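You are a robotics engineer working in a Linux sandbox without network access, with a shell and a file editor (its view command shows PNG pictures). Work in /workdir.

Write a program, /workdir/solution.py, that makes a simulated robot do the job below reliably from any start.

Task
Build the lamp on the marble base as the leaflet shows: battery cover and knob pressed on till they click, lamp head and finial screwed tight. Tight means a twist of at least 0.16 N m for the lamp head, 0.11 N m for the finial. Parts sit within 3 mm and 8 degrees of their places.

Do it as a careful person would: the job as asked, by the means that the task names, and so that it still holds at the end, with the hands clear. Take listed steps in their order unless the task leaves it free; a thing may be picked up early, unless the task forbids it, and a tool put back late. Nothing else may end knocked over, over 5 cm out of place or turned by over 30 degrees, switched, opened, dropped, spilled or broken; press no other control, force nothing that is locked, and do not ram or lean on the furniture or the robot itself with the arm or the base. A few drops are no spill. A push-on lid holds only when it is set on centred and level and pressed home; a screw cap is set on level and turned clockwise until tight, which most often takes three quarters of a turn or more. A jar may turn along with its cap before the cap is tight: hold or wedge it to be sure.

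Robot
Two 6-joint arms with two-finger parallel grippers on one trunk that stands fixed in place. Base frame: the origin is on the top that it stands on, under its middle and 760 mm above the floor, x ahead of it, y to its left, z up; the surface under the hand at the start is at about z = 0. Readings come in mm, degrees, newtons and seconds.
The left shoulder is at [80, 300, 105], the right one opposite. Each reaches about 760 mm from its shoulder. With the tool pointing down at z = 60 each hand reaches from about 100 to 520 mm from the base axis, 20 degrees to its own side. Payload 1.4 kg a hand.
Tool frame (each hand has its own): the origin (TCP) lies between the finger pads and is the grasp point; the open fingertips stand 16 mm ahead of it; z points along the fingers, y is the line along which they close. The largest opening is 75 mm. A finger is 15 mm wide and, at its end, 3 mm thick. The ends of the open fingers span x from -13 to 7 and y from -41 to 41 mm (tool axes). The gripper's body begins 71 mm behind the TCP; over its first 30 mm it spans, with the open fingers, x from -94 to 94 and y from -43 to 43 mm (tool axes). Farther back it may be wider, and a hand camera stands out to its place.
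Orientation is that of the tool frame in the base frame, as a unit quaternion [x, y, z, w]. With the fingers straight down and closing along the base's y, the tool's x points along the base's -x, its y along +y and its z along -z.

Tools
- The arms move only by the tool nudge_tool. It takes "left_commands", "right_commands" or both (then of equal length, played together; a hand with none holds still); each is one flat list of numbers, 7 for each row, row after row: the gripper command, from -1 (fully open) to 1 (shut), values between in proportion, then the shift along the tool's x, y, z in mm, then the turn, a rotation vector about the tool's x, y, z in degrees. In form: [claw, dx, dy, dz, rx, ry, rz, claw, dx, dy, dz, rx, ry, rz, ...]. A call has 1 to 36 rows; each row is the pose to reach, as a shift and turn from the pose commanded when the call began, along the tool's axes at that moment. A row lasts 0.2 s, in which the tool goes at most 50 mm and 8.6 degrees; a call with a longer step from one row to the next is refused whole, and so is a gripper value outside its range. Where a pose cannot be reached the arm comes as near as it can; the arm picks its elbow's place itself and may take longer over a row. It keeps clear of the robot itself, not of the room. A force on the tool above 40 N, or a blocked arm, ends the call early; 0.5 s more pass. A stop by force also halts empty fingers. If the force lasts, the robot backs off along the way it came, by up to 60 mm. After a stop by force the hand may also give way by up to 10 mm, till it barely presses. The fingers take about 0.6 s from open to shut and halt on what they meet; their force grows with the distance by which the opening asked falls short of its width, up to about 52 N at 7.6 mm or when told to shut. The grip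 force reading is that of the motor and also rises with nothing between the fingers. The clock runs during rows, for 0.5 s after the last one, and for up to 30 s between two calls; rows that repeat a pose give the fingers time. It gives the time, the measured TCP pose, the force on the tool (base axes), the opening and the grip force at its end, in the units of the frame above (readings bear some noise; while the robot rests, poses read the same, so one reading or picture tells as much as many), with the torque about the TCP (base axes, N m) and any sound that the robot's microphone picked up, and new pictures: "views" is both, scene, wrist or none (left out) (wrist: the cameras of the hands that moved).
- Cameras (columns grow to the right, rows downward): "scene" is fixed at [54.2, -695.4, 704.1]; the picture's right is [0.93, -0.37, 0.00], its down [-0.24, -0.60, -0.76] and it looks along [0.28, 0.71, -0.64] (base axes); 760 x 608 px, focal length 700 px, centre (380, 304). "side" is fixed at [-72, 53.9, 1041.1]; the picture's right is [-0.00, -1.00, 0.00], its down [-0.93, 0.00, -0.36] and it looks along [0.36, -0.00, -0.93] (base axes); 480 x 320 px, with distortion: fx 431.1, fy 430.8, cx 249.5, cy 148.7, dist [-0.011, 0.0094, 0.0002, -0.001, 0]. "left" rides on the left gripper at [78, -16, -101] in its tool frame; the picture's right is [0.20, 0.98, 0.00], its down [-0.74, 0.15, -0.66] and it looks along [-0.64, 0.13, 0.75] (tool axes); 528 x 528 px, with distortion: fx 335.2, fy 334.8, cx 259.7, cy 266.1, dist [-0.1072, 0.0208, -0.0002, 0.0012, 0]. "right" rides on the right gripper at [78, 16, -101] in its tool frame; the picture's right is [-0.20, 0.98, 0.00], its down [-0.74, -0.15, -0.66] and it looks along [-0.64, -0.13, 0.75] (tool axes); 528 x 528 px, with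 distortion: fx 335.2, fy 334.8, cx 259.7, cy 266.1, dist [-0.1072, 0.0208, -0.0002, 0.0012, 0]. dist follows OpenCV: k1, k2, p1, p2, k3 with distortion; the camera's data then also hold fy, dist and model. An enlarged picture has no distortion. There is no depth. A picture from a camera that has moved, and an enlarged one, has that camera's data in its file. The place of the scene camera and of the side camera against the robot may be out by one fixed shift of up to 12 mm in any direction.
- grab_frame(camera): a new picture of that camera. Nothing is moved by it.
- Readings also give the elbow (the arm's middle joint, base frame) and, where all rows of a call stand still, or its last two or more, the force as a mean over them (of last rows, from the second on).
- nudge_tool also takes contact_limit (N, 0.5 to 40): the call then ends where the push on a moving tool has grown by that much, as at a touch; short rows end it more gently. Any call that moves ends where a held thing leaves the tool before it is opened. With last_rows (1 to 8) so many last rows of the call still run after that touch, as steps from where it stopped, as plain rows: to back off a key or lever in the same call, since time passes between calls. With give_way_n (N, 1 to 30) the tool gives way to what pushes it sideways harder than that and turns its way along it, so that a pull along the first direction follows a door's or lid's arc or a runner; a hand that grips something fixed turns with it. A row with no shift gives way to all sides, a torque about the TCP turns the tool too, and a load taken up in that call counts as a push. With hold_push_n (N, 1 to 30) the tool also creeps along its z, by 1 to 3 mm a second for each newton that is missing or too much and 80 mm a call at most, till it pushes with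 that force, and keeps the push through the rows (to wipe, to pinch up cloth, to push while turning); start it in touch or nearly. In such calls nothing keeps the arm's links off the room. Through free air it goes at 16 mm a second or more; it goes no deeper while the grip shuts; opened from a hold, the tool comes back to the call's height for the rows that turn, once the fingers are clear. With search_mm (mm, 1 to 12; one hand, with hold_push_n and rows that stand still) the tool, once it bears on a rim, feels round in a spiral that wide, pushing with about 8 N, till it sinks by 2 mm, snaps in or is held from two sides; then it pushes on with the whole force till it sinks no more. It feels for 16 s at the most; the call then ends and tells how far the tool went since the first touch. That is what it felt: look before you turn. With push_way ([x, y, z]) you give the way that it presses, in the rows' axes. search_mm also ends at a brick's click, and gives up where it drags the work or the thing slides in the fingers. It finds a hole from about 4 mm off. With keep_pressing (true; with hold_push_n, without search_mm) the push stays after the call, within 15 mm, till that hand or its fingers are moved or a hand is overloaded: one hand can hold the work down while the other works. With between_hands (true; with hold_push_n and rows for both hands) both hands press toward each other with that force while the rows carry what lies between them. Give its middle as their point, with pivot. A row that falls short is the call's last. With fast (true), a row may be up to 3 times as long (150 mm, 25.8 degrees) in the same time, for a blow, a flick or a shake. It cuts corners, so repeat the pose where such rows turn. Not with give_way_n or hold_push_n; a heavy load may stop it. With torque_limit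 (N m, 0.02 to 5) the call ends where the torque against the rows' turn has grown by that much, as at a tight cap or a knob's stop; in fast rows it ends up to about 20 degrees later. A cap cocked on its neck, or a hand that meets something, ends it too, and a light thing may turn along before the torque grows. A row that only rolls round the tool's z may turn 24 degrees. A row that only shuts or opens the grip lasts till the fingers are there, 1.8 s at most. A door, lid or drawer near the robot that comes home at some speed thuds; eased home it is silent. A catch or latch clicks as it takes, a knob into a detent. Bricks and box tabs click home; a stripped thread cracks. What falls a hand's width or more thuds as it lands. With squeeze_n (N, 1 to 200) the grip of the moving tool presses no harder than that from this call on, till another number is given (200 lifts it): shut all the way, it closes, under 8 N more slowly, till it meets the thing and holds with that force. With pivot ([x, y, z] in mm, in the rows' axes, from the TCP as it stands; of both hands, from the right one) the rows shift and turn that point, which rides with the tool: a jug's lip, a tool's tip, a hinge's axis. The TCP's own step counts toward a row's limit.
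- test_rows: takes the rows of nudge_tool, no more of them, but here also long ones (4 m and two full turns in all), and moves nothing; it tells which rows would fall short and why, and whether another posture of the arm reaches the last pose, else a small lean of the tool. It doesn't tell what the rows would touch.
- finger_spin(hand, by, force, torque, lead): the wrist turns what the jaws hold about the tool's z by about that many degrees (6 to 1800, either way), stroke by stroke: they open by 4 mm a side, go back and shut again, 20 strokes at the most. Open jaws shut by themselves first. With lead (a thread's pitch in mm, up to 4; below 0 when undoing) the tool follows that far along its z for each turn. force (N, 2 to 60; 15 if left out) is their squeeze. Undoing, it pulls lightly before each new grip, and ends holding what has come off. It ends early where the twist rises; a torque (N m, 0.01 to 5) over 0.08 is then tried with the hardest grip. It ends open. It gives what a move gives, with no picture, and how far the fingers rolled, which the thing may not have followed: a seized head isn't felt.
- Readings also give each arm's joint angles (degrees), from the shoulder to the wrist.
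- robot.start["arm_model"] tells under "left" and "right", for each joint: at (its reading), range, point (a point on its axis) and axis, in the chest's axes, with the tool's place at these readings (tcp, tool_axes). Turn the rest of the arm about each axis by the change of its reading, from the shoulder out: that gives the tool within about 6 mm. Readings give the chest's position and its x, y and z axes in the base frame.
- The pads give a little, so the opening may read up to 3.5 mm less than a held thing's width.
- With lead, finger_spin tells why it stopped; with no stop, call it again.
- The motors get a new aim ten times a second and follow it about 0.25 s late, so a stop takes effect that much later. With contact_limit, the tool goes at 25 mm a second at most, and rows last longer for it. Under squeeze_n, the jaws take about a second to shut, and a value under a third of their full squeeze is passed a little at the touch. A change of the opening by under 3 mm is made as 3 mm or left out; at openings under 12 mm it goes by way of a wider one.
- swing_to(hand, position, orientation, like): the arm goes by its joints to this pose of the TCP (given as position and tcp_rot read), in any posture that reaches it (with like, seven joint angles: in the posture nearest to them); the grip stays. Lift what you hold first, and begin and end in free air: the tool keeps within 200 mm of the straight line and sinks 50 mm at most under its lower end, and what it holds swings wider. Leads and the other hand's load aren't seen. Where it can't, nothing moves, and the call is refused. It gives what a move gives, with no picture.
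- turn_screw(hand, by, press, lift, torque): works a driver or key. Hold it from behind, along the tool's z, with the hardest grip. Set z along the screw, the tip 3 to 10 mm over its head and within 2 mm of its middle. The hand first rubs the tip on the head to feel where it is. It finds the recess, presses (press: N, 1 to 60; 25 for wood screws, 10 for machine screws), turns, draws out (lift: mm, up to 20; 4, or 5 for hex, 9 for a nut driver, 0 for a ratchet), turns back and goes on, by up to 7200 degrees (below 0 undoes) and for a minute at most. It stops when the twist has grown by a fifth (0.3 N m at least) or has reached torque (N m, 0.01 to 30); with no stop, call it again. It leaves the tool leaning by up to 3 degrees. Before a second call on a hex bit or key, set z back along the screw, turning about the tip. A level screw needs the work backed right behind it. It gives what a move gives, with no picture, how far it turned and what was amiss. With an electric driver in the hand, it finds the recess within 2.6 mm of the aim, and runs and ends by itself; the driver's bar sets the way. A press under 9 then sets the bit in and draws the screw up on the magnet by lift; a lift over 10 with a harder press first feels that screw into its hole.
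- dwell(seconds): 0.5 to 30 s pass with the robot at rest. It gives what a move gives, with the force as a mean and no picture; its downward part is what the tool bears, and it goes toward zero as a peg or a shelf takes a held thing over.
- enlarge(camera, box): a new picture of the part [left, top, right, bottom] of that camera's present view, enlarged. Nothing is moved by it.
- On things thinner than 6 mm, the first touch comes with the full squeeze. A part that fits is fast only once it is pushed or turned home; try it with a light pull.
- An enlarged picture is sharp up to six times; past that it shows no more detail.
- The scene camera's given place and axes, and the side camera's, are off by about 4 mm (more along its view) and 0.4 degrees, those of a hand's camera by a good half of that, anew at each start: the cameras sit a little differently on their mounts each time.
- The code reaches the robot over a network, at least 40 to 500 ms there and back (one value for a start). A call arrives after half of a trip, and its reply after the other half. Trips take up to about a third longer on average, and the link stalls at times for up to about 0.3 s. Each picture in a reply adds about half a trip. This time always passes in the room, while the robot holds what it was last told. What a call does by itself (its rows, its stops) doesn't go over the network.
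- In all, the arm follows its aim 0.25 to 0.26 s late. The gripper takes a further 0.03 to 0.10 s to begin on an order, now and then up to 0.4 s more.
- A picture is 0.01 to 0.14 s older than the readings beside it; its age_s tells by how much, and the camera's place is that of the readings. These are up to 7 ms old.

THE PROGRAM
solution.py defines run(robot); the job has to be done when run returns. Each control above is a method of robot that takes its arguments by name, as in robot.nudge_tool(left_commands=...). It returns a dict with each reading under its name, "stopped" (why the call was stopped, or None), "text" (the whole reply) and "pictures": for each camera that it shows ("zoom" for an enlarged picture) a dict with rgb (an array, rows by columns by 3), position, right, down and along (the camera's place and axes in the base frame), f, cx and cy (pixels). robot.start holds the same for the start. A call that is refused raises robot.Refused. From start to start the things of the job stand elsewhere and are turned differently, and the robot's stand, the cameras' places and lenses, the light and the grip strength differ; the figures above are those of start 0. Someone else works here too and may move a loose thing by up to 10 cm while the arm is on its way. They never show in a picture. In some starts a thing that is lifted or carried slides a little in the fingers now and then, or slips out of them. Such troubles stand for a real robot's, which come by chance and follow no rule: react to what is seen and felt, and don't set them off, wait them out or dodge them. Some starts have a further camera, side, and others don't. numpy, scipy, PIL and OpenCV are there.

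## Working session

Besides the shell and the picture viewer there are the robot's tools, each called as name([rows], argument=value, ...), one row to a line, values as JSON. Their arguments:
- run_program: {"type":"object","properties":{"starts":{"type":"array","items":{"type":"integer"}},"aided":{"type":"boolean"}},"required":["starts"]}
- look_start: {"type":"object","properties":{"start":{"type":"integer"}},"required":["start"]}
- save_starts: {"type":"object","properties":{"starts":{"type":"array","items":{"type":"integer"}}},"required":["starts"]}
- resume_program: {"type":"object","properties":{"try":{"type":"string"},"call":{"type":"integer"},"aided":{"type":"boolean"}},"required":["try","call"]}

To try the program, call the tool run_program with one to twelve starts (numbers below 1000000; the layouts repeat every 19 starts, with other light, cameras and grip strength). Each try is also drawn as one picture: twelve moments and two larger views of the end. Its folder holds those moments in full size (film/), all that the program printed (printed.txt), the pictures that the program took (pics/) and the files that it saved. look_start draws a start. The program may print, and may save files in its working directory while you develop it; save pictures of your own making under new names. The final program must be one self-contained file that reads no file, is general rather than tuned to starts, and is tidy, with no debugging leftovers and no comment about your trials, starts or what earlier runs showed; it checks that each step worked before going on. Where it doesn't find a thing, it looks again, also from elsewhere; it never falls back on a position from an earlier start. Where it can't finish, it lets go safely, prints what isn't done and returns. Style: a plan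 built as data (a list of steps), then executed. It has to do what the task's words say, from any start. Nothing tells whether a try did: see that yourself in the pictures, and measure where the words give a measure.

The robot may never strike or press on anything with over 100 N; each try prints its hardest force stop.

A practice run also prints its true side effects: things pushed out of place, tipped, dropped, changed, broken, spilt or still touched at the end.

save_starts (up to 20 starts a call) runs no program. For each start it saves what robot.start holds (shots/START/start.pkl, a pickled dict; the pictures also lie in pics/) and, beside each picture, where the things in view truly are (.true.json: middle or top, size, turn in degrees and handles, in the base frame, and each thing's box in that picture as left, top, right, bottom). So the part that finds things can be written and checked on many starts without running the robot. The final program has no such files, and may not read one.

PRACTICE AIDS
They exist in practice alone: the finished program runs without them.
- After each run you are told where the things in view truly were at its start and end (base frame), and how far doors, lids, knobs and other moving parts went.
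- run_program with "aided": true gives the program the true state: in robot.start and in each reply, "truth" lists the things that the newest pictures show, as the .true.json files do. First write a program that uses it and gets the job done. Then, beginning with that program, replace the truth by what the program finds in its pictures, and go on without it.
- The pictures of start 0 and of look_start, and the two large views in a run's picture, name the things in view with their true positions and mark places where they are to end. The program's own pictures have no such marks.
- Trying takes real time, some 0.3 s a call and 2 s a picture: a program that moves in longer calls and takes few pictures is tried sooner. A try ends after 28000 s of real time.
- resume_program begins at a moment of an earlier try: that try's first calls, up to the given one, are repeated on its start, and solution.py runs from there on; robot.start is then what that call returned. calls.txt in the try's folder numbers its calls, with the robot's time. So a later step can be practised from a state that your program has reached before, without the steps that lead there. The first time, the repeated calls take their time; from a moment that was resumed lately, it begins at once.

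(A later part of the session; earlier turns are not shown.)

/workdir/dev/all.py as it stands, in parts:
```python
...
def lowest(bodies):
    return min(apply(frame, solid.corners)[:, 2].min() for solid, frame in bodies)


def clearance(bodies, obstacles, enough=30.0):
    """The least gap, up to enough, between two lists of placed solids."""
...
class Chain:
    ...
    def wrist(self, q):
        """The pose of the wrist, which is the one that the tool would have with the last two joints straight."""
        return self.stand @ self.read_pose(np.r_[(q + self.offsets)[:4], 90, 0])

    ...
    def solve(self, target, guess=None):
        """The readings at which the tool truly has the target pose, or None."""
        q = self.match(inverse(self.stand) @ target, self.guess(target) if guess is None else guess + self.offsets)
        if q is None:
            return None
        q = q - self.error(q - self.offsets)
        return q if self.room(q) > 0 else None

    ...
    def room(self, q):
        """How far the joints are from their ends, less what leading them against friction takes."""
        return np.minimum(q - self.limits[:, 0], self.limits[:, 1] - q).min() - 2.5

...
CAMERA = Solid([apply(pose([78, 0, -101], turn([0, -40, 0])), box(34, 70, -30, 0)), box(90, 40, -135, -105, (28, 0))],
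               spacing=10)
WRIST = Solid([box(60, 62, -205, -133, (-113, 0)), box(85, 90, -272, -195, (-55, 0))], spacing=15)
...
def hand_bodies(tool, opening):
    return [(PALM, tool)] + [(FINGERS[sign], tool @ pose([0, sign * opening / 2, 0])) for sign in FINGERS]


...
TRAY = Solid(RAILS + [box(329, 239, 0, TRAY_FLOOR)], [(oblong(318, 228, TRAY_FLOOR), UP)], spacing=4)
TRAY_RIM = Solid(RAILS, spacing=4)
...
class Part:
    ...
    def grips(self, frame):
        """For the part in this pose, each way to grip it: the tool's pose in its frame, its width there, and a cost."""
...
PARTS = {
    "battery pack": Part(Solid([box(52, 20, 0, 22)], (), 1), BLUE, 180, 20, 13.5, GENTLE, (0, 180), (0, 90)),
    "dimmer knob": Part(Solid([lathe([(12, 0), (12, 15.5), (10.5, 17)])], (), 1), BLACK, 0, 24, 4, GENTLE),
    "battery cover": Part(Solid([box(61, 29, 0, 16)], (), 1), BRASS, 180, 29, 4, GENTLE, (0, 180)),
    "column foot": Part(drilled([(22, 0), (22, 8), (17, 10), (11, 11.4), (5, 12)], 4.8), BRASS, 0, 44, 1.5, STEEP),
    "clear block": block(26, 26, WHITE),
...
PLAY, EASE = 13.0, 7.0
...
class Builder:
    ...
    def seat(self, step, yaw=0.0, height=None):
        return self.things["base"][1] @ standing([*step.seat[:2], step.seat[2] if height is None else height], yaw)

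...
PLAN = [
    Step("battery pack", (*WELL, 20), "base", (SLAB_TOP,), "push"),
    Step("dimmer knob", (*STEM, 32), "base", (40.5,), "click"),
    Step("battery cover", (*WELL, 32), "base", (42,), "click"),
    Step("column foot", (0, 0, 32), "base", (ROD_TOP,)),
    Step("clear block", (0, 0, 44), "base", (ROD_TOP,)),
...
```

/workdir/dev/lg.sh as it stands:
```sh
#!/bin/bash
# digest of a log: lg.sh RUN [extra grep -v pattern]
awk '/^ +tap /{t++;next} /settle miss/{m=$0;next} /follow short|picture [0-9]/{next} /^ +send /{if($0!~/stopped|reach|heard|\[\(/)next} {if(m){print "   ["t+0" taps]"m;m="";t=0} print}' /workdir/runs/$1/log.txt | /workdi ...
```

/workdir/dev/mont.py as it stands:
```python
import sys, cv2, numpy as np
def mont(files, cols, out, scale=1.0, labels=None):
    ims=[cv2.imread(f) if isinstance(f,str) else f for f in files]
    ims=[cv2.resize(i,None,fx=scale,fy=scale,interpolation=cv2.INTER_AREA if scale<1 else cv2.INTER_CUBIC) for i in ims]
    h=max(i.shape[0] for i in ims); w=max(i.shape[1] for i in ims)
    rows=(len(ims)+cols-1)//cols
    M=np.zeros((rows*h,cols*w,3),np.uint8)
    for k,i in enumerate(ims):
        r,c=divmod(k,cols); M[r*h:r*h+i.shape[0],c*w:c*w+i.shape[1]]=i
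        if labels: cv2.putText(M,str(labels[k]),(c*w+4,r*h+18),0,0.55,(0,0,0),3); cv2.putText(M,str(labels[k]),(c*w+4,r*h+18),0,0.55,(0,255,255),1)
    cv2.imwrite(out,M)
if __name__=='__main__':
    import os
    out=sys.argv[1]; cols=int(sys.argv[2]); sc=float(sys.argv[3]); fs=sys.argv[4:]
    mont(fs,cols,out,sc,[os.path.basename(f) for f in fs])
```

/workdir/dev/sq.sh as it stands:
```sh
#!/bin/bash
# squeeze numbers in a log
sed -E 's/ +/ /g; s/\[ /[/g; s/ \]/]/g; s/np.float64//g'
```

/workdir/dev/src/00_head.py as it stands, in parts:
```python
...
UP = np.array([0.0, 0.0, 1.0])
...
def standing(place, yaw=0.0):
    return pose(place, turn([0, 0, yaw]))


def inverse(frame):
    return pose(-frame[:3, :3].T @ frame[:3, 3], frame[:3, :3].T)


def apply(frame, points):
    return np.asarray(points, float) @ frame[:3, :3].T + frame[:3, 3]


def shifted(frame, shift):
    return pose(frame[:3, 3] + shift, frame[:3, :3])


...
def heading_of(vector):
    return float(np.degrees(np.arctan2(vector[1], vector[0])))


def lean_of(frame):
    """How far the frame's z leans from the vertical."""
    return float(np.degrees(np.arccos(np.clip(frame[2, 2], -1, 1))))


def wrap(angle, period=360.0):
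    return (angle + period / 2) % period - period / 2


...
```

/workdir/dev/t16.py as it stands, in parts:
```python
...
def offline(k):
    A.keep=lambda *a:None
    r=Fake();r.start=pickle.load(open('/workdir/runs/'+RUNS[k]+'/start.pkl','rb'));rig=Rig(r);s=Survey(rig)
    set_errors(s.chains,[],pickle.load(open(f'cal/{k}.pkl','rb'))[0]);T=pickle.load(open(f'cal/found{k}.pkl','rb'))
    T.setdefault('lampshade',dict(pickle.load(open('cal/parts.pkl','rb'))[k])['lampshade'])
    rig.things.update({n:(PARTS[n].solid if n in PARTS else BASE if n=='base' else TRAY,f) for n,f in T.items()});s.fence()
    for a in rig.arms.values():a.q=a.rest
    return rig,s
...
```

run_program(starts=[0,1,3,4,14,15])

```text
start 0: the program ran to its end; ended at 220 s after 102 calls; force stops 0; side effects: none; picture: runs/016_start0/film.png
truly, at the start (base frame, mm): column foot middle [285.0, -199.0, 11.0], turned -108.0 degrees; clear block middle [306.0, -280.0, 18.0], turned -95.0 degrees; spacer ring middle [321.0, -136.0, 10.0], turned -129.0 degrees; amber block middle [505.0, -103.0, 17.0], turned -84.0 degrees; spacer ring middle [378.0, -343.0, 5.0], turned 149.0 degrees; green block middle [433.0, -123.0, 15.0], turned 26.0 degrees; spacer ring middle [510.0, -325.0, 5.0], turned 60.0 degrees; red bead middle [477.0, -250.0, 14.0], turned 95.0 degrees; battery pack middle [291.0, 356.0, 16.0], turned -123.0 degrees; diffuser tube middle [230.0, 194.0, 26.0], turned -84.0 degrees; lampshade middle [417.0, 283.0, 49.0], turned -84.0 degrees; battery cover middle [283.0, 280.0, 13.0], turned 151.0 degrees; dimmer knob middle [202.0, 418.0, 9.0], turned -60.0 degrees; lamp head middle [424.0, -219.0, 19.0], turned -23.0 degrees; finial middle [209.0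, 262.0, 17.0], turned -108.0 degrees; lamp parts tray middle [342.0, 276.0, 6.0], turned -84.0 degrees
truly, at the end (base frame, mm): column foot middle [285.0, -199.0, 11.0], turned -108.0 degrees; clear block middle [306.0, -280.0, 18.0], turned -95.0 degrees; spacer ring middle [321.0, -136.0, 10.0], turned -129.0 degrees; amber block middle [505.0, -103.0, 17.0], turned -84.0 degrees; spacer ring middle [378.0, -343.0, 5.0], turned 149.0 degrees; green block middle [433.0, -123.0, 15.0], turned 26.0 degrees; spacer ring middle [510.0, -325.0, 5.0], turned 60.0 degrees; red bead middle [477.0, -250.0, 14.0], turned 95.0 degrees; battery pack middle [414.0, -1.0, 31.0], turned -84.0 degrees; diffuser tube middle [230.0, 194.0, 26.0], turned -84.0 degrees; lampshade middle [417.0, 283.0, 49.0], turned -84.0 degrees; battery cover middle [414.0, -1.0, 40.0], turned 96.0 degrees; dimmer knob middle [404.0, 102.0, 41.0], turned -144.0 degrees; lamp head middle [424.0, -219.0, 19.0], turned -23.0 degrees; finial middle [209.0, 262.0, 17.0], turned -108.0 degrees; marble lamp base middle [409.0, 50.0, 85.0], turned -84.0 degrees

start 1: the program ran to its end; ended at 419 s after 256 calls; force stops 0; side effects: none; picture: runs/016_start1/film.png
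truly, at the start (base frame, mm): column foot middle [184.0, -163.0, 11.0], turned -93.0 degrees; clear block middle [234.0, -246.0, 18.0], turned -127.0 degrees; spacer ring middle [230.0, -317.0, 5.0], turned -37.0 degrees; amber block middle [408.0, -102.0, 17.0], turned -93.0 degrees; spacer ring middle [347.0, -162.0, 10.0], turned -38.0 degrees; green block middle [247.0, -82.0, 15.0], turned 20.0 degrees; spacer ring middle [359.0, -326.0, 5.0], turned -122.0 degrees; red bead middle [428.0, -260.0, 14.0], turned -72.0 degrees; battery pack middle [297.0, 384.0, 16.0], turned -9.0 degrees; diffuser tube middle [196.0, 237.0, 26.0], turned -93.0 degrees; lampshade middle [394.0, 296.0, 49.0], turned -93.0 degrees; battery cover middle [265.0, 251.0, 13.0], turned -5.0 degrees; dimmer knob middle [229.0, 453.0, 9.0], turned 99.0 degrees; lamp head middle [411.0, -162.0, 19.0], turned 25.0 degrees; finial middle [225.0, 335.0, 17.0], turned 98.0 degrees; lamp parts tray middle [319.0, 300.0, 6.0], turned -93.0 degrees
truly, at the end (base frame, mm): column foot middle [337.0, 64.0, 38.0], turned -52.0 degrees; clear block middle [337.0, 64.0, 57.0], turned -4.0 degrees; spacer ring middle [337.0, 64.0, 139.0], turned 94.0 degrees; amber block middle [337.0, 64.0, 92.0], turned -94.0 degrees; spacer ring middle [337.0, 64.0, 75.0], turned -13.0 degrees; green block middle [337.0, 64.0, 124.0], turned 42.0 degrees; spacer ring middle [337.0, 64.0, 109.0], turned -66.0 degrees; red bead middle [337.0, 64.0, 153.0], turned -1.0 degrees; battery pack middle [297.0, 384.0, 16.0], turned -9.0 degrees; diffuser tube middle [196.0, 237.0, 26.0], turned -93.0 degrees; lampshade middle [394.0, 296.0, 49.0], turned -93.0 degrees; battery cover middle [265.0, 251.0, 13.0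], turned -5.0 degrees; dimmer knob middle [229.0, 453.0, 9.0], turned 99.0 degrees; lamp head middle [411.0, -162.0, 19.0], turned 25.0 degrees; finial middle [225.0, 335.0, 17.0], turned 98.0 degrees; marble lamp base middle [337.0, 64.0, 85.0], turned -93.0 degrees

start 3: the program ran to its end; ended at 436 s after 169 calls; force stops 0; side effects: lamp diffuser is still touched; picture: runs/016_start3/film.png
truly, at the start (base frame, mm): column foot middle [212.0, -191.0, 11.0], turned -95.0 degrees; clear block middle [304.0, -139.0, 18.0], turned -42.0 degrees; spacer ring middle [302.0, -218.0, 10.0], turned 145.0 degrees; amber block middle [447.0, -140.0, 17.0], turned -50.0 degrees; spacer ring middle [453.0, -372.0, 5.0], turned 120.0 degrees; green block middle [233.0, -351.0, 10.0], turned 84.0 degrees; spacer ring middle [372.0, -131.0, 10.0], turned 28.0 degrees; red bead middle [177.0, -274.0, 14.0], turned -118.0 degrees; battery pack middle [254.0, 422.0, 11.0], turned 74.0 degrees; diffuser tube middle [270.0, 257.0, 26.0], turned 60.0 degrees; lampshade middle [457.0, 207.0, 49.0], turned -97.0 degrees; battery cover middle [326.0, 208.0, 13.0], turned -9.0 degrees; dimmer knob middle [247.0, 333.0, 14.0], turned -46.0 degrees; lamp head middle [369.0, -245.0, 19.0], turned -35.0 degrees; finial middle [336.0, 411.0, 12.0], turned -148.0 degrees; lamp parts tray middle [384.0, 253.0, 6.0], turned -97.0 degrees
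truly, at the end (base frame, mm): column foot middle [212.0, -191.0, 11.0], turned -95.0 degrees; clear block middle [304.0, -139.0, 18.0], turned -42.0 degrees; spacer ring middle [302.0, -218.0, 10.0], turned 145.0 degrees; amber block middle [447.0, -140.0, 17.0], turned -50.0 degrees; spacer ring middle [453.0, -372.0, 5.0], turned 120.0 degrees; green block middle [233.0, -351.0, 10.0], turned 84.0 degrees; spacer ring middle [372.0, -131.0, 10.0], turned 28.0 degrees; red bead middle [177.0, -274.0, 14.0], turned -118.0 degrees; battery pack middle [254.0, 422.0, 11.0], turned 74.0 degrees; diffuser tube middle [298.0, 237.0, 26.0], turned 62.0 degrees; lampshade middle [458.0, 207.0, 49.0], turned -97.0 degrees; battery cover middle [327.0, 207.0, 13.0], turned -9.0 degrees; dimmer knob middle [247.0, 333.0, 14.0], turned -46.0 degrees; lamp head middle [385.0, 17.0, 203.0], turned -126.0 degrees; finial middle [336.0, 411.0, 12.0], turned -148.0 degrees; lamp parts tray middle [385.0, 253.0, 6.0], turned -97.0 degrees
diffuser tube: the diffuser tube is not where it was
diffuser tube: the left arm finds no free way
                               ~~~~^^^^^^^^^
  File "solution.py", line 1870, in do
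    raise Trouble(f"the {step.name} could not be fitted")
<run_path>.Trouble: the diffuser tube could not be fitted

start 4: the program ran to its end; ended at 59 s after 25 calls; force stops 0; side effects: none; picture: runs/016_start4/film.png
truly, at the start (base frame, mm): column foot middle [297.0, -290.0, 11.0], turned -7.0 degrees; clear block middle [325.0, -376.0, 18.0], turned 107.0 degrees; spacer ring middle [246.0, -238.0, 10.0], turned -20.0 degrees; amber block middle [441.0, -216.0, 17.0], turned -102.0 degrees; spacer ring middle [371.0, -446.0, 5.0], turned 153.0 degrees; green block middle [308.0, -227.0, 15.0], turned 49.0 degrees; spacer ring middle [191.0, -437.0, 5.0], turned 29.0 degrees; red bead middle [454.0, -445.0, 9.0], turned 103.0 degrees; battery pack middle [275.0, 215.0, 16.0], turned 6.0 degrees; diffuser tube middle [194.0, 129.0, 26.0], turned 176.0 degrees; lampshade middle [404.0, 166.0, 49.0], turned -87.0 degrees; battery cover middle [284.0, 125.0, 13.0], turned -43.0 degrees; dimmer knob middle [224.0, 327.0, 9.0], turned 139.0 degrees; lamp head middle [415.0, -290.0, 19.0], turned 159.0 degrees; finial middle [207.0, 178.0, 17.0], turned -10.0 degrees; lamp parts tray middle [360.0, -293.0, 6.0], turned -90.0 degrees
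truly, at the end (base frame, mm): column foot middle [297.0, -290.0, 11.0], turned -7.0 degrees; clear block middle [325.0, -376.0, 18.0], turned 107.0 degrees; spacer ring middle [246.0, -238.0, 10.0], turned -20.0 degrees; amber block middle [441.0, -216.0, 17.0], turned -102.0 degrees; spacer ring middle [371.0, -446.0, 5.0], turned 153.0 degrees; green block middle [308.0, -227.0, 15.0], turned 49.0 degrees; spacer ring middle [191.0, -437.0, 5.0], turned 29.0 degrees; red bead middle [454.0, -445.0, 9.0], turned 103.0 degrees; battery pack middle [275.0, 215.0, 16.0], turned 6.0 degrees; diffuser tube middle [194.0, 129.0, 26.0], turned 176.0 degrees; lampshade middle [404.0, 166.0, 49.0], turned -87.0 degrees; battery cover middle [284.0, 125.0, 13.0], turned -43.0 degrees; dimmer knob middle [224.0, 327.0, 9.0], turned 139.0 degrees; lamp head middle [220.0, -44.0, 14.0], turned 145.0 degrees; finial middle [207.0, 178.0, 17.0], turned -10.0 degrees; marble lamp base middle [390.0, -58.0, 85.0], turned -90.0 degrees
truly, parts that move: kettle lid turns from 0 (shut) to 82 (open) degrees: -0 at the start, -0 to -0 on the way, -0 at the end
 call
           ~~~~~~~~~~~~^^
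Refused: commands must be a list of 7 to 252 entries

start 14: the program ran to its end; ended at 157 s after 48 calls; force stops 0; side effects: none; picture: runs/016_start14/film.png
truly, at the start (base frame, mm): column foot middle [305.0, -286.0, 11.0], turned -84.0 degrees; clear block middle [385.0, -281.0, 18.0], turned -60.0 degrees; spacer ring middle [294.0, -236.0, 10.0], turned -9.0 degrees; amber block middle [494.0, -201.0, 17.0], turned 73.0 degrees; spacer ring middle [423.0, -424.0, 5.0], turned -100.0 degrees; green block middle [360.0, -214.0, 15.0], turned 8.0 degrees; spacer ring middle [283.0, -437.0, 5.0], turned -115.0 degrees; red bead middle [562.0, -407.0, 9.0], turned 167.0 degrees; battery pack middle [279.0, 253.0, 16.0], turned -18.0 degrees; diffuser tube middle [239.0, 95.0, 26.0], turned -71.0 degrees; lampshade middle [432.0, 227.0, 49.0], turned 2.0 degrees; battery cover middle [291.0, 156.0, 13.0], turned -5.0 degrees; dimmer knob middle [226.0, 279.0, 14.0], turned -149.0 degrees; lamp head middle [518.0, -286.0, 19.0], turned 153.0 degrees; finial middle [216.0, 217.0, 17.0], turned -29.0 degrees; lamp parts tray middle [414.0, -274.0, 6.0], turned -84.0 degrees
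truly, at the end (base frame, mm): column foot middle [305.0, -286.0, 11.0], turned -84.0 degrees; clear block middle [385.0, -281.0, 18.0], turned -60.0 degrees; spacer ring middle [294.0, -236.0, 10.0], turned -9.0 degrees; amber block middle [494.0, -201.0, 17.0], turned 73.0 degrees; spacer ring middle [423.0, -424.0, 5.0], turned -100.0 degrees; green block middle [360.0, -214.0, 15.0], turned 8.0 degrees; spacer ring middle [283.0, -437.0, 5.0], turned -115.0 degrees; red bead middle [562.0, -407.0, 9.0], turned 167.0 degrees; battery pack middle [279.0, 253.0, 16.0], turned -18.0 degrees; lampshade middle [432.0, 227.0, 49.0], turned 2.0 degrees; battery cover middle [291.0, 156.0, 13.0], turned -5.0 degrees; dimmer knob middle [226.0, 279.0, 14.0], turned -149.0 degrees; lamp head middle [340.0, -35.0, 41.0], turned -55.0 degrees; finial middle [216.0, 217.0, 17.0], turned -29.0 degrees; water jug middle [230.0, 500.0, 105.0], turned 116.0 degrees; lamp parts tray middle [414.0, -274.0, 6.0], turned -84.0 degrees
truly, parts that move: kettle lid turns from 0 (shut) to 82 (open) degrees: -0 at the start, -0 to -0 on the way, -0 at the end
lamp head: the right arm was stopped: stopped in row 9 (right hand): the held thing left the tool; the commanded pose is now the measured one
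lamp head: the right arm finds no free way
 1)
                               ~~~~^^^^^^^^^
  File "solution.py", line 1870, in do
    raise Trouble(f"the {step.name} could not be fitted")
<run_path>.Trouble: the lamp head could not be fitted

start 15: the program ran to its end; ended at 548 s after 260 calls; force stops 0; side effects: lamp shade is still touched; picture: runs/016_start15/film.png
truly, at the start (base frame, mm): column foot middle [254.0, -397.0, 6.0], turned -170.0 degrees; clear block middle [243.0, -164.0, 18.0], turned -57.0 degrees; spacer ring middle [257.0, -267.0, 10.0], turned -37.0 degrees; amber block middle [490.0, -389.0, 12.0], turned 59.0 degrees; spacer ring middle [392.0, -389.0, 5.0], turned 73.0 degrees; green block middle [326.0, -185.0, 15.0], turned 168.0 degrees; spacer ring middle [469.0, -152.0, 10.0], turned 114.0 degrees; red bead middle [370.0, -251.0, 14.0], turned 147.0 degrees; battery pack middle [291.0, 248.0, 16.0], turned 8.0 degrees; diffuser tube middle [246.0, 141.0, 26.0], turned -44.0 degrees; lampshade middle [429.0, 232.0, 49.0], turned -88.0 degrees; battery cover middle [304.0, 175.0, 13.0], turned 0.0 degrees; dimmer knob middle [299.0, 378.0, 9.0], turned 36.0 degrees; lamp head middle [445.0, -246.0, 19.0], turned -11.0 degrees; finial middle [213.0, 236.0, 17.0], turned -123.0 degrees; lamp parts tray middle [373.0, -241.0, 6.0], turned -88.0 degrees
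truly, at the end (base frame, mm): column foot middle [254.0, -397.0, 6.0], turned -170.0 degrees; clear block middle [243.0, -164.0, 18.0], turned -57.0 degrees; spacer ring middle [257.0, -267.0, 10.0], turned -37.0 degrees; amber block middle [490.0, -389.0, 12.0], turned 59.0 degrees; spacer ring middle [392.0, -389.0, 5.0], turned 73.0 degrees; green block middle [326.0, -185.0, 15.0], turned 168.0 degrees; spacer ring middle [469.0, -152.0, 10.0], turned 114.0 degrees; red bead middle [370.0, -251.0, 14.0], turned 147.0 degrees; battery pack middle [291.0, 248.0, 16.0], turned 8.0 degrees; diffuser tube middle [394.0, -5.0, 199.0], turned -26.0 degrees; lampshade middle [398.0, -4.0, 214.0], turned -113.0 degrees; battery cover middle [304.0, 175.0, 13.0], turned 0.0 degrees; dimmer knob middle [299.0, 378.0, 9.0], turned 36.0 degrees; lamp head middle [393.0, -5.0, 203.0], turned -133.0 degrees; finial middle [213.0, 236.0, 17.0], turned -123.0 degrees; marble lamp base middle [393.0, -5.0, 85.0], turned -88.0 degrees
lamp head: the lamp head does not go on
lampshade: the lampshade does not go on
lampshade: the left arm finds no free way
 1)
                               ~~~~^^^^^^^^^
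  File "solution.py", line 1870, in do
    raise Trouble(f"the {step.name} could not be fitted")
<run_path>.Trouble: the lampshade could not be fitted
```

```bash
cd /workdir/dev; echo "== 3"; W=170 ./lg.sh 016_start3 "cameras|fingers|settle miss" | head -70
```

```text
== 3
STEP lamp head
 way -13.174880240618915 ('right', 95, (-4.0)) relay -inf
 locate lamp head [-1.22 -0.12 2.47] [0. 0. 0.61] support 0.62
 locate lamp head [1.76 0.13 -0.55] [0. 0. 0.04] support 0.58
 inspect lamp head [-0.08 -0.56 0.37] [-0.04 1.04 -0.13] held y 0.36 support 0.57
 watch [18.72 -31.71 105.75 52.15 71.89 -11.5] [-200.27 227.65 99.89] shows 127.43452424714954
 sight [-0.49 -0.19 0.02] [0.03 -0.26 -0.01] support [0.41 0.53] off [0.01 0.93 184.28] lean 0.6 [5, 6]
 sight [0.09 -0.51 -0.27] [-0.04 0.06 -0.01] support [0.54 0.43] off [0.09 -0.14 174.66] lean 0.1 [7, 8]
 sight [-0.06 0.32 -0.05] [1.06 -0.93 -0.] support [0.44 0.55] off [0.12 0.07 168.82] lean 0.4 [9, 10]
 sight [0.22 0.38 0.11] [0.97 -1.02 -0.02] support [0.54 0.44] off [0.61 0.35 173.8] lean 1.6 [11, 12]
 sight [-0.08 -0.08 -0.17] [-0.09 0.09 0.01] support [0.43 0.53] off [0.16 0.13 168.6] lean 0.4 [13, 14]
 sight [0.3 0.26 -0.23] [1.06 -0.98 -0.02] support [0.54 0.44] off [0.31 0.06 175.49] lean 1.8 [15, 16]
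 sight [0.02 0.14 0.04] [0.18 0.02 0.01] support [0.44 0.53] off [0.17 0.09 168.31] lean 0.4 [17, 18]
 weight lamp head 1.46
 locate lamp head [-1.48 0.72 -0.24] [0. -0. -0.] support 0.47
 locate lamp head [-0.14 0.32 0.07] [0. -0. -0.] support 0.59
 screw left 120 [-1.62 1.04 5.33]
 STROKE 0 0 turned [0.52 0.43 -59.33] drift [-0.42 1.55 0.26] T [0.05, -0.01, 0.05] F [-5.3, 0.8, -0.3] 11.6 39.5 
 STROKE 1 0 turned [0.27 0.73 -119.75] drift [-0.3 0.05 -0.67] T [0.08, -0.01, 0.07] F [-4.4, 0.2, -0.1] 11.5 39.1 
 STROKE 2 0 turned [-0.11 0.66 -119.78] drift [-0.53 0.33 -2.05] T [0.03, 0.05, 0.06] F [-4.6, 0.9, -0.1] 9.4 39.6 
 STROKE 3 0 turned [0.09 0.65 -119.63] drift [0.28 -0.1 -0.67] T [0.08, 0.04, 0.08] F [-4.2, 1.2, 0.7] 11.6 39.6 
 STROKE 4 0 turned [-0.13 0.27 -119.83] drift [0.2 -0.09 -1.17] T [0.07, 0.04, 0.05] F [-3.9, 0.5, 0.1] 11.3 39.3 
 STROKE 5 0 turned [0.11 0.74 -119.56] drift [-0.03 -0. -1.51] T [0.07, 0.08, 0.07] F [-3.2, -0.9, 0.8] 11.5 39.5 
 STROKE 6 0 turned [-0.12 0.47 -119.61] drift [-0.08 -0.38 -1.2] T [0.08, 0.05, 0.09] F [-3.6, 0.9, 0.5] 11.9 39.6 
 STROKE 7 0 turned [0.16 0.65 -119.85] drift [0.15 -0.03 -1.13] T [0.01, -0.04, 0.08] F [-4.0, 0.9, -0.6] 10.9 39.4 
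 STROKE 8 0 turned [0.07 0.46 -119.67] drift [-0.01 -0.33 -1.13] T [0.04, 0.08, 0.05] F [-3.2, 0.7, -0.2] 11.5 39.3 
 STROKE 9 0 turned [-0.12 0.4 -119.61] drift [0.4 0.01 -0.64] T [0.08, 0.04, 0.04] F [-4.3, 1.9, -0.3] 12.6 39.6 
 STROKE 10 0 turned [-0.1 0.54 -119.62] drift [-0.03 -0.05 -0.76] T [0.08, 0.04, 0.08] F [-3.6, 1.4, -0.2] 11.6 39.6 
 STROKE 11 0 turned [0.03 0.35 -119.49] drift [-0.35 -0.21 -1.3] T [0.08, 0.06, 0.07] F [-3.5, 1.3, 0.0] 12.0 39.3 
 send left 25 334.3 [385.53 25.11 176.91] lag [-12.78 19.95 -27.84 34.36 -46.44 -74.21] F [2.1, 1.5, -0.6] 40.0 stopped in row 13 (left hand): the torque grew by the amou
the left arm was stopped: stopped in row 13 (left hand): the torque grew by the amount asked; the commanded pose is now the measured one
 STROKE 12 0 turned [-0.37 0.13 -51.2] drift [-1.46 -1.53 -1.75] T [0.06, 0.02, -0.26] F [2.1, 1.5, -0.6] 11.9 40.0 
 STROKE 13 0 turned [0. 0. 0.] drift [0. 0. 0.] T [-0.07, -0.09, -0.06] F [-1.9, 0.8, 0.6] 12.2 39.5 
 STROKE 14 0 turned [-0.33 -1.45 -116.68] drift [1.04 0.04 -3.11] T [-0.01, 0.03, 0.14] F [-3.4, 0.6, 0.2] 9.3 39.5 
 STROKE 15 0 turned [-0.21 -1.7 -117.29] drift [-0.2 -2.7 -1.31] T [0.06, 0.02, 0.13] F [-4.9, -0.1, -0.6] 6.9 39.5 
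 STROKE 16 0 turned [-0.28 -2.18 -117.15] drift [-0.68 -3.62 -1.45] T [0.01, -0.08, 0.23] F [-5.1, 0.0, 0.6] 9.1 39.5 
 STROKE 17 1 turned [-0.26 -1.92 -117.27] drift [-1.27 -2.83 -1.77] T [0.0, -0.02, 0.15] F [-5.5, 0.2, -0.2] 9.1 39.5 
 sight [-0.23 0.22 0.28] [0.55 -0.09 0.] support [0.43 0.37] off [-0.25 0.19 162.28] lean 0.6 [21, 22]
 CHECK lamp head [-0.25 0.19 0.28] 0.6
CHECKPOINT 159 next step 12 [] wall 804 cpu 13
STEP diffuser tube
 way -11.380124103017405 ('left', 42, (-5.0)) relay -inf
 locate diffuser tube [1.51 0.6 1.74] [-0. 0. 0.] support 0.33
 locate diffuser tube [-1.3 -1.07 -0.3] [0. -0. -0.] support 0.04
TROUBLE the diffuser tube is not where it was [' hold.arm.settle(self.locate(hold.arm, name, 2) @ hold.grip, PAD, (1.3, 1.2, 1.5, 2))', ' File "solution.py", line 1465, i
cover left [0.48 1.29 1.81 2.61]
TROUBLE the left arm finds no free way [' self.rig.go(arm, chosen.pop(int(np.argmin([np.linalg.norm((q - arm.q) * JOINT_LEVERS) for q in chosen]))))', ' File "solution.py
Traceback (most recent call last):
 File "solution.py", line 1938, in run
 log('STEP', PLAN[k].name); b.do(PLAN[k]); snapshot(b, k + 1)
 ~~~~^^^^^^^^^
 File "solution.py", line 1870, in do
 raise Trouble(f"the {step.name} could not be fitted")
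<run_path>.Trouble: the diffuser tube could not be fitted
```

```bash
cd /workdir/dev && echo "== 15"; W=170 ./lg.sh 016_start15 "cameras|fingers|settle miss|^ +File|~~" | head -90; echo; cat p1.txt p2.txt | grep -o "^[0-9]* \|[a-z]* NONE[^,]*\|[a-z]* [lr][0-9]* [0-9]*(relay[^,]*" | tr '\n' ';' | sed -E 's/;([0-9]+ );/\n\1/g'
```

```text
== 15
STEP lamp head
 way -15.706375007270868 ('right', 96, (-6.7)) relay -inf
 locate lamp head [-1.69 -0.6 2.55] [0. 0. 0.17] support 0.63
 locate lamp head [0.94 -0.32 -0.38] [0. 0. -0.14] support 0.62
 inspect lamp head [-0.5 0.11 -0.33] [-0.03 0.59 0.05] held y 0.3 support 0.6
 watch [24.05 -29.39 104.09 47.97 76.31 -12.44] [-190.6 225.43 97.1] shows 131.95072149666953
 sight [0.26 0.16 0.05] [-0.1 -0.12 0.04] support [0.44 0.51] off [1.78 -2.86 177.96] lean 1.9 [5, 6]
 sight [-0.3 0.03 -0.48] [-0.06 0.06 0.07] support [0.52 0.45] off [-0.16 0.01 174.24] lean 0.8 [7, 8]
 sight [0.06 0.2 -0.03] [0.79 -0.71 0.05] support [0.46 0.52] off [0.29 0.08 168.83] lean 0.1 [9, 10]
 sight [0.52 0.33 0.07] [0.72 -0.72 0.04] support [0.54 0.46] off [0.81 0.34 173.8] lean 1.4 [11, 12]
 sight [0.1 0.28 0.13] [0.23 -0.13 0.05] support [0.46 0.54] off [0.27 0.1 168.53] lean 0.3 [13, 14]
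 sight [0.26 0.1 0.01] [0.78 -0.81 0.01] support [0.55 0.46] off [-0.01 -0.12 174.27] lean 1.1 [15, 16]
 sight [0.15 0.22 -0.03] [0.08 -0.15 0.06] support [0.46 0.53] off [0.26 0.09 168.72] lean 0.3 [17, 18]
TROUBLE the lamp head does not go on [' self.enter(hold, step, yaw)', ' File "solution.py", line 1699, in enter']
 weight lamp head 1.46
 sight [-0.26 -0.17 5.56] [-0.14 0.07 -0.] support [0.57 0.46] off [-0.28 -0.15 167.56] lean 0.2 [19, 20]
 locate lamp head [-0.91 1.15 -0.04] [0. -0. 0.] support 0.49
 locate lamp head [-0.23 1.13 1.12] [0. -0. -0.] support 0.55
 screw left 120 [-1.41 2.11 6.64]
 STROKE 0 0 turned [0.16 0.67 -59.63] drift [-0.54 0.02 -1.8] T [0.03, 0.01, 0.06] F [-4.7, 0.4, -0.5] 8.9 39.7 
 STROKE 1 0 turned [-0.03 -0.12 -119.66] drift [0.96 -2.23 -1.34] T [-0.03, 0.0, 0.06] F [-4.6, 1.1, 0.2] 8.6 39.4 
 STROKE 2 0 turned [-0.14 0.29 -119.7] drift [0.25 -1.33 -1.25] T [0.02, 0.02, 0.08] F [-4.2, 0.8, 0.0] 9.7 39.2 
 STROKE 3 0 turned [-0.01 0.31 -119.39] drift [0.19 -0.78 -1.06] T [0.02, 0.11, 0.11] F [-3.3, 1.2, 0.0] 10.4 39.7 
 STROKE 4 0 turned [0.08 0.61 -119.51] drift [-0.09 -0.18 -1.03] T [0.05, 0.07, 0.08] F [-4.9, 1.2, -0.5] 11.2 39.7 
 STROKE 5 0 turned [0.14 0.46 -119.48] drift [0.18 -0.25 -1.02] T [0.08, 0.01, 0.09] F [-4.4, 1.7, -0.9] 8.8 39.2 
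 STROKE 6 0 turned [0.12 0.64 -119.83] drift [-0.13 -0.2 -1.51] T [-0.02, -0.17, 0.09] F [-5.5, 2.5, 0.3] 10.2 39.7 
 STROKE 7 0 turned [-0.04 0.58 -119.42] drift [0.03 -0.06 -1.25] T [0.04, 0.08, 0.08] F [-3.4, 0.2, 0.2] 10.9 39.7 
 STROKE 8 0 turned [0.16 1.06 -119.6] drift [-0.34 1.18 -0.77] T [0.09, 0.07, 0.09] F [-4.5, 0.8, 0.0] 8.8 39.4 
 STROKE 9 0 turned [0.16 0.45 -119.92] drift [0.21 -0.74 -1.42] T [0.02, 0.02, 0.05] F [-4.0, 1.5, -0.3] 9.4 39.2 
 STROKE 10 0 turned [0.25 0.42 -119.63] drift [0.24 0.16 -1.59] T [0.01, 0.04, 0.06] F [-5.0, 0.6, -0.8] 10.4 39.7 
 STROKE 11 0 turned [-0.17 0.66 -119.75] drift [-0.23 -0.33 -0.95] T [0.01, -0.07, 0.1] F [-5.2, 0.5, -0.9] 11.2 39.7 
 STROKE 12 0 turned [-0.17 0.37 -119.43] drift [-0.23 -2.35 -1.39] T [0.03, -0.06, 0.16] F [-4.0, -0.7, -0.2] 9.0 39.7 
 STROKE 13 0 turned [-0.48 0.4 -119.67] drift [-0.48 -2.46 -1.94] T [0.05, -0.03, 0.18] F [-4.0, 1.5, -0.3] 8.3 39.4 
 STROKE 14 1 turned [-0.12 0.68 -119.65] drift [-0.63 -1.72 -2.34] T [0.02, -0.02, 0.18] F [-4.7, 0.7, -0.3] 8.1 39.4 
 sight [0.08 -0.37 0.99] [0.17 -0.62 0.] support [0.4 0.38] off [0.05 -0.38 162.99] lean 0.6 [23, 24]
 CHECK lamp head [0.05 -0.38 0.99] 0.6
CHECKPOINT 135 next step 12 [] wall 624 cpu 12
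STEP diffuser tube
 way -12.3524588203111 ('left', 42, (-5.6)) relay -inf
 locate diffuser tube [-0.06 1.62 0.93] [-0. -0. 0.] support 0.69
 locate diffuser tube [-0.8 -1.19 -0.22] [0. -0. -0.] support 0.62
 inspect diffuser tube [0.35 -0.52 -0.25] [-0.13 0.01 0.12] held y -0.28 support 0.65
 watch [6.14 -14.16 93.3 66.2 34.46 -48.3] [-126.05 -267.42 80.88] shows 106.28000416088435
 sight [0.76 -1.79 0.55] [0.08 0.06 0.06] support [0.7 0.44] off [1.81 -3.93 267.64] lean 1.1 [28, 29]
 sight [-1.05 -1.54 -0.16] [-0.03 -0.08 -0.07] support [0.43 0.63] off [-1.7 -2.18 186.74] lean 0.3 [30, 31]
 sight [0.36 0.46 -0.03] [-0.02 0.04 -0.02] support [0.64 0.42] off [0.52 0.08 186.72] lean 1.0 [32, 33]
 sight [-0.19 -0.26 -0.24] [-0.01 -0.04 0.05] support [0.45 0.65] off [-0.5 -0.62 179.25] lean 1.1 [34, 35]
 lowered [-1.17 -2.37 1.53] wanted [-0.11 -0.41 -0.]
 weight diffuser tube 0.12
 sight [0.39 -0.96 1.46] [0.02 0.05 -0.] support [0.65 0.43] off [0.31 -0.99 178.96] lean 0.1 [36, 37]
 CHECK diffuser tube [0.31 -0.99 1.46] 0.1
CHECKPOINT 166 next step 13 [] wall 749 cpu 21
STEP lampshade
 way -9.030116800634747 ('left', 58, (-4.0)) relay -inf
 locate lampshade [0.56 0.95 0.61] [-0. 0. -0.] support 0.46
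 locate lampshade [-0.26 0.71 -0.75] [-0. 0. -0.] support 0.33
 inspect lampshade [1.26 -0.56 -1.67] [0.43 0.32 -0.61] held y -1.4 support 0.56
 watch [10.15 -22.21 99.67 48.95 55.85 -21.92] [-146.22 -251.99 32.04] shows 0.0
 watch [46.63 -32.54 111.04 36.04 98.76 1.97] [-221.43 -152.37 19.41] shows 0.0
 sight [-0.16 -1.18 -0.19] [0.23 -0.06 -0.02] support [0.54 0.6 0.62] off [0.74 -1.17 183.58] lean 0.6 [41, 42, 43]
 sight [-0.29 -1.44 -0.21] [0.62 0.39 0.01] support [0.82 0.47 0.49] off [0.3 -1.52 171.57] lean 1.1 [44, 45, 46]
 sight [0.24 -1.13 0.23] [0.15 0.07 0.04] support [0.59 0.62 0.8] off [0.83 0.12 173.85] lean 1.2 [47, 48, 49]
 sight [0.18 -0.1 0.14] [-0.08 -0.01 0.08] support [0.82 0.63 0.57] off [-0.35 1.5 172.53] lean 1.3 [50, 51, 52]
 sight [0.16 0.2 0.25] [0.34 0.1 -0.] support [0.57 0.63 0.67] off [2.7 -2.88 171.22] lean 0.6 [53, 54, 55]
 sight [-0.72 0.54 -0.2] [0.36 0.35 0.05] support [0.7 0.66 0.59] off [0.49 0.17 171.72] lean 0.6 [56, 57, 58]
 sight [-0.61 2.13 1.28] [0.48 0.3 0.07] support [0.36 0.46 0.67] off [3.25 -2.05 172.26] lean 0.7 [59, 60, 61]
 sight [-0.99 -0.6 -0.71] [0.53 0.61 0.05] support [0.65 0.66 0.57] off [-0.21 -1.34 171.9] lean 0.6 [62, 63, 64]
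 sight [0.14 -0. -0.11] [0.03 -0.06 0.03] support [0.58 0.66 0.67] off [-0.58 0.98 171.73] lean 0.9 [65, 66, 67]
 sight [-0.06 1.34 1.16] [0.55 0.41 0.07] support [0.62 0.48 0.32] off [3.81 -2.33 172.32] lean 0.8 [68, 69, 70]
TROUBLE the lampshade does not go on [' self.enter(hold, step, yaw)', ' File "solution.py", line 1699, in enter']
TROUBLE the left arm finds no free way [' self.go(arm, goals[0])', ' File "solution.py", line 1117, in go']
Traceback (most recent call last):
<run_path>.Trouble: the lampshade could not be fitted


0 
1 2 ;batp NONE(relay inf);thir NONE(relay 19 r>l40)
3 batp NONE(relay inf)
4 lamh NONE(relay 20 r>r88)
5 lamh NONE(relay 20 r>r96)
6 7 ;lamh NONE(relay 20 r>l88)
8 lamh NONE(relay 19 r>r96)
9 redb NONE(relay inf)
10 11 ;secr NONE(relay inf)
12 13 
14 lamh NONE(relay 19 r>r97)
15 16 
17 18 ;
```

```bash
cd /workdir/dev && grep -A7 "STROKE 12" ../runs/016_start3/log.txt | ./sq.sh | cut -c1-220 | tail -7;  echo "== 14"; W=170 ./lg.sh 016_start14 "cameras|settle miss|^ +File|~~" | head -32; echo == 4;  W=170 ./lg.sh 016_start4 "cameras|settle miss|~~" | tail -22 | grep -v File
```

```text
 fingers left 335.3 52.9 0.1 [387.67 27.27 177.11] 
 send left 13 338.4 [387.02 24.42 180.07] lag [0.61 -1.54 3.5 -4.51 0.81 -4.59] F [-2.6, 4.5, -2.1] 52.9 
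 follow short [0.34 -2.8 -4.55 -5.28 -0.29 -5.32] ways [1. 1. -1. 1. 1. 1.] weight 0.0
 settle miss [-1.3 -3.18 0.14 0.48 -0.74 -4.53]
 send left 4 339.8 [384.22 21.84 183.55] lag [-0.01 -1.81 3.8 -4.19 -0.01 -4.44] F [-2.0, 4.1, -2.4] 52.9 
 tap [0.44 0. 0. -0.5 0. -1.59] gone [0.46 1.81 -3.8 3.69 0.01 2.1]
 settle miss [1.61 -0.72 -3.31 0.4 -1.21 -5.7]
== 14
STEP lamp head
 way -inf ('right', 83, (-4.2)) relay -19.01524909653405
 locate lamp head [-0.12 0.32 1.41] [-0. -0. 0.21] support 0.5
 locate lamp head [0.36 0.08 0.2] [0. 0. 0.13] support 0.49
 fingers right 33.6 39.8 16.4 [542.98 -295.61 36.07] 
 inspect lamp head [-0.21 -0.03 0.12] [-0. -1.51 -0.27] held y 0.34 support 0.48
 weight lamp head 0.6
 fingers right 47.4 52.8 0.1 [276.12 -47.77 31.22] 
 way -13.883213302231407 ('right', 97, (-5.6)) relay -inf
 locate lamp head [1.64 1.55 1.08] [0. 0. 0.66] support 0.56
 locate lamp head [0.94 -0.14 0.39] [0. 0. 0.05] support 0.53
 fingers right 62.6 39.4 14.5 [280.19 -48.24 31.56] 
 inspect lamp head [-0.07 0.79 0.37] [-0.03 -0.83 -0.38] held y 0.28 support 0.56
 send right 30 68.3 [341.03 -0.76 109.14] lag [-18.58 -12.1 40.37 -93.42 -5.26 72.05] F [0.5, -0.9, 0.4] 18.4 stopped in row 9 (right hand): the held thing left the tool;
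TROUBLE the right arm was stopped: stopped in row 9 (right hand): the held thing left the tool; the commanded pose is now the measured one [' self.send([*commands, comman
 fingers right 70.1 0.0 39.1 [341.02 -0.77 109.12] 
 weight lamp head 0.59
 fingers right 71.4 47.0 0.1 [341.02 -0.77 109.12] 
cover right [0. 0. 0. 1.33]
cover left [0. 0. 0. 3.]
 found lamp head [338.93 -32.74 0.73] 0 0 0.55
 way -13.439472075323163 ('right', 42, (-5.9)) relay -inf
TROUBLE the right arm finds no free way [' self.go(arm, goals[0])', ' File "solution.py", line 1117, in go']
Traceback (most recent call last):
<run_path>.Trouble: the lamp head could not be fitted

== 4
 self.grasp(name, hold)
 self.straddle(name, hold)
 self.rig.reach(hold.arm, shifted(tool, HOVER * UP), tool, *later)
 self.go(arm, goals[0])
 arm.follow(postures, 28.0 if arm.load else 40.0)
 self.send([*commands, commands[-1]], **options)
 self.take(self.robot.nudge_tool(**{f"{self.side}_commands": rows}, **options))
 s.n += 1; return getattr(s.r, name)(**k)
Refused: commands must be a list of 7 to 252 entries
```

```bash
cd /workdir/dev && R=../runs/016_start15; python3 mont.py m.jpg 4 0.75 $R/v036.jpg $R/v037.jpg $R/v053.jpg $R/v054.jpg $R/v055.jpg ../runs/016_start3/v023.jpg ../runs/016_start3/v024.jpg; ls $R/film
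```

```text
00_0s.png
01_24s.png
02_51s.png
03_74s.png
04_95s.png
05_122s.png
06_170s.png
07_225s.png
08_290s.png
09_375s.png
10_465s.png
11_548s.png
```

View /workdir/dev/m.jpg

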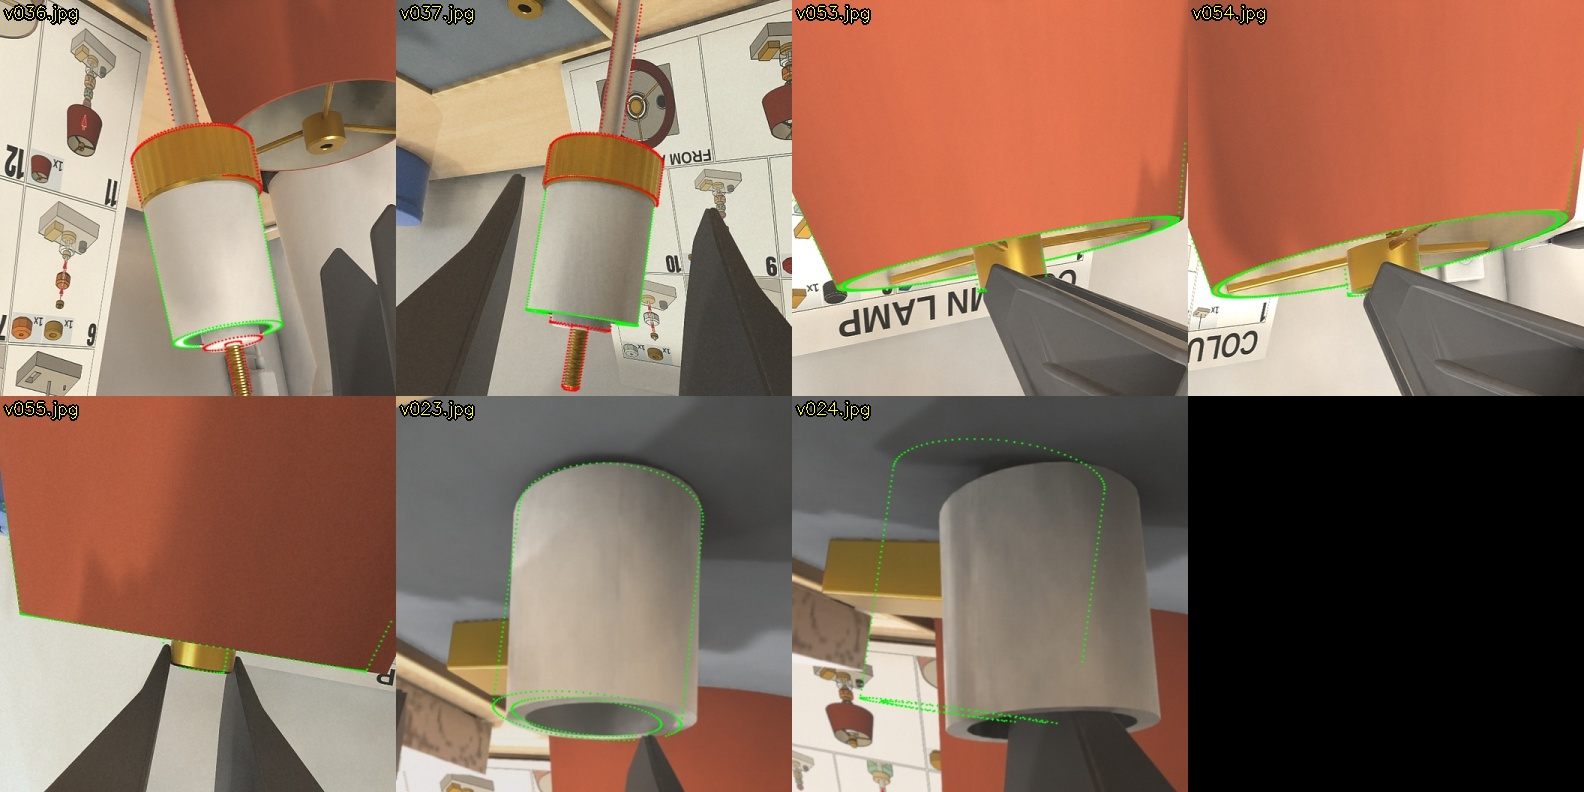

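```bash
cd /workdir/dev && grep -B3 "STROKE 13" ../runs/016_start3/log.txt | ./sq.sh | cut -c1-260; cat > t28.py <<'E'
from t16 import *
import collections
def why(rig,arm,tool,opening,name):
    q=arm.chain.solve(tool)
    if q is None or arm.chain.room(q)<.5:return 'reach'
    palm,*fingers=hand_bodies(tool,opening)
    for bn,body,need in (('palm',[palm],4),('cam',[(CAMERA,tool)],4),('wrist',[(WRIST,arm.chain.wrist(q))],4),('fing',fingers,.8)):
        if lowest(body)<need:return bn+'-table'
        for n,(s,f) in rig.things.items():
            if n!=name and clearance(body,[(TRAY_RIM if s is TRAY and bn=='fing' else s,f)],need)<need:return bn+'-'+n
    return 'ok'
if __name__=='__main__':
 for k,i in ((2,0),(3,0),(9,10),(11,7)):
    rig,s=offline(k);b=Builder(rig,s);st=PLAN[i]
    for p in PLAN[:i]:b.things[p.name]=PARTS[p.name].solid,b.seat(p)
    f=b.things[st.name][1];print(k,st.name,f[:3,3].round(),heading_of(f[:3,0]),lean_of(f),'base',b.things['base'][1][:2,3].round(),[(n,(g[:2,3]-f[:2,3]).round()) for n,(s,g) in b.things.items() if 0<np.linalg.norm(g[:2,3]-f[:2,3])<130])
    for a in rig.arms.values():
        c=collections.Counter((why(rig,a,f@g,w+PLAY,st.name),why(rig,a,shifted(f@g,40*UP),w+PLAY,st.name)) for g,w,_ in PARTS[st.name].grips(f))
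        if len(c)>1 or ('reach','reach') not in c:print('  ',a.side,dict(c))
E
OMP_NUM_THREADS=1 python3 t28.py | ./sq.sh
```

```text
 fingers left 345.3 39.5 11.5 [385.24 20.87 184.45] 
 send left 26 346.1 [385.24 20.87 184.45] lag [-20.23 -12.48 21.13 -23.01 -74.65 -130.65] F [-1.9, 0.8, 0.6] 39.5 
 follow short [19.9 -13.74 -21.87 -24. 73.91 129.54] ways [-1. 1. -1. 1. -1. -1.] weight 0.0
 STROKE 13 0 turned [0. 0. 0.] drift [0. 0. 0.] T [-0.07, -0.09, -0.06] F [-1.9, 0.8, 0.6] 12.2 39.5 
2 battery pack [174. 434. 10.] 26.964179663056296 90.28122543138814 base [404. 72.] []
 left {('palm-past left tray', 'palm-past left tray'): 5, ('fing-past left tray', 'fing-past left tray'): 1, ('ok', 'ok'): 2, ('cam-finial', 'ok'): 1, ('cam-past left tray', 'cam-past left tray'): 4, ('reach', 'reach'): 3}
3 battery pack [256. 428. -1.] -14.583563024655794 0.5128344929039466 base [393. 22.] [('finial', array([82., -10.])), ('dimmer knob', array([-7., -90.]))]
 left {('wrist-past left tray', 'ok'): 2, ('reach', 'reach'): 5, ('wrist-past left tray', 'wrist-past left tray'): 3}
9 red bead [530. -187. 5.] -0.0013148703234499856 0.6121972260261972 base [376. 127.] [('lamp head', array([-63., 64.]))]
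 right {('fing-right tray', 'ok'): 45, ('cam-past right tray', 'cam-past right tray'): 7, ('reach', 'reach'): 61, ('fing-right tray', 'reach'): 4, ('cam-lamp head', 'ok'): 3}
11 second ring [246. -255. 6.] -5.276201310184794e-05 0.1135083972810889 base [423. 30.] [('lamp head', array([72., -16.]))]
 left {('reach', 'reach'): 90, ('fing-right tray', 'ok'): 22, ('fing-right tray', 'reach'): 6, ('cam-red bead', 'ok'): 1, ('cam-right foot', 'reach'): 1}
 right {('cam-right foot', 'cam-right foot'): 20, ('fing-right tray', 'ok'): 41, ('reach', 'reach'): 59}
```

```bash
cd /workdir/dev && cat > t29.py <<'E'
from t16 import *
import json
for k in range(19):
    T=pickle.load(open(f'cal/found{k}.pkl','rb'));seen={}
    for f in glob.glob(f'../shots/{k}/**/*.true.json',recursive=True):
        d=json.load(open(f));d=d if isinstance(d,list) else d.get('things',d)
        for t in d:seen[t['name']]=t
    if k==0:print({n:t for n,t in seen.items() if 'jug' in n or 'kettle' in n},list(seen))
    b=seen['marble lamp base'];B=standing([*b['middle'][:2],0],b[[x for x in b if 'turn' in x][0]]+90);o=[]
    for n,t in seen.items():
        if any(w in n for w in('jug','kettle','mug','cup')):o.append((n,apply(inverse(B),t.get('middle') or t.get('top'))[:2].round(),round(wrap(t[[x for x in t if 'turn' in x][0]]-heading_of(B[:3,0]))),np.round(t['size']) if 'size' in t else ''))
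    print(k,(inverse(T['base'])@T['left tray'])[:2,3].round(),o)
E
python3 t29.py | ./sq.sh | sed 's/array//g; s/\.//g' | cut -c1-900; python3 mont.py m.jpg 2 1 ../shots/3/pics/*scene.png ../shots/2/pics/*scene.png
```

```text
{} ['column foot', 'clear block', 'spacer ring', 'amber block', 'green block', 'red bead', 'battery pack', 'diffuser tube', 'lampshade', 'battery cover', 'dimmer knob', 'lamp head', 'finial', 'lamp parts tray']Traceback (most recent call last):
  File "/workdir/dev/t29.py", line 9, in <module>
    b=seen['marble lamp base'];B=standing([*b['middle'][:2],0],b[[x for x in b if 'turn' in x][0]]+90);o=[]
      ~~~~^^^^^^^^^^^^^^^^^^^^
KeyError: 'marble lamp base'
```

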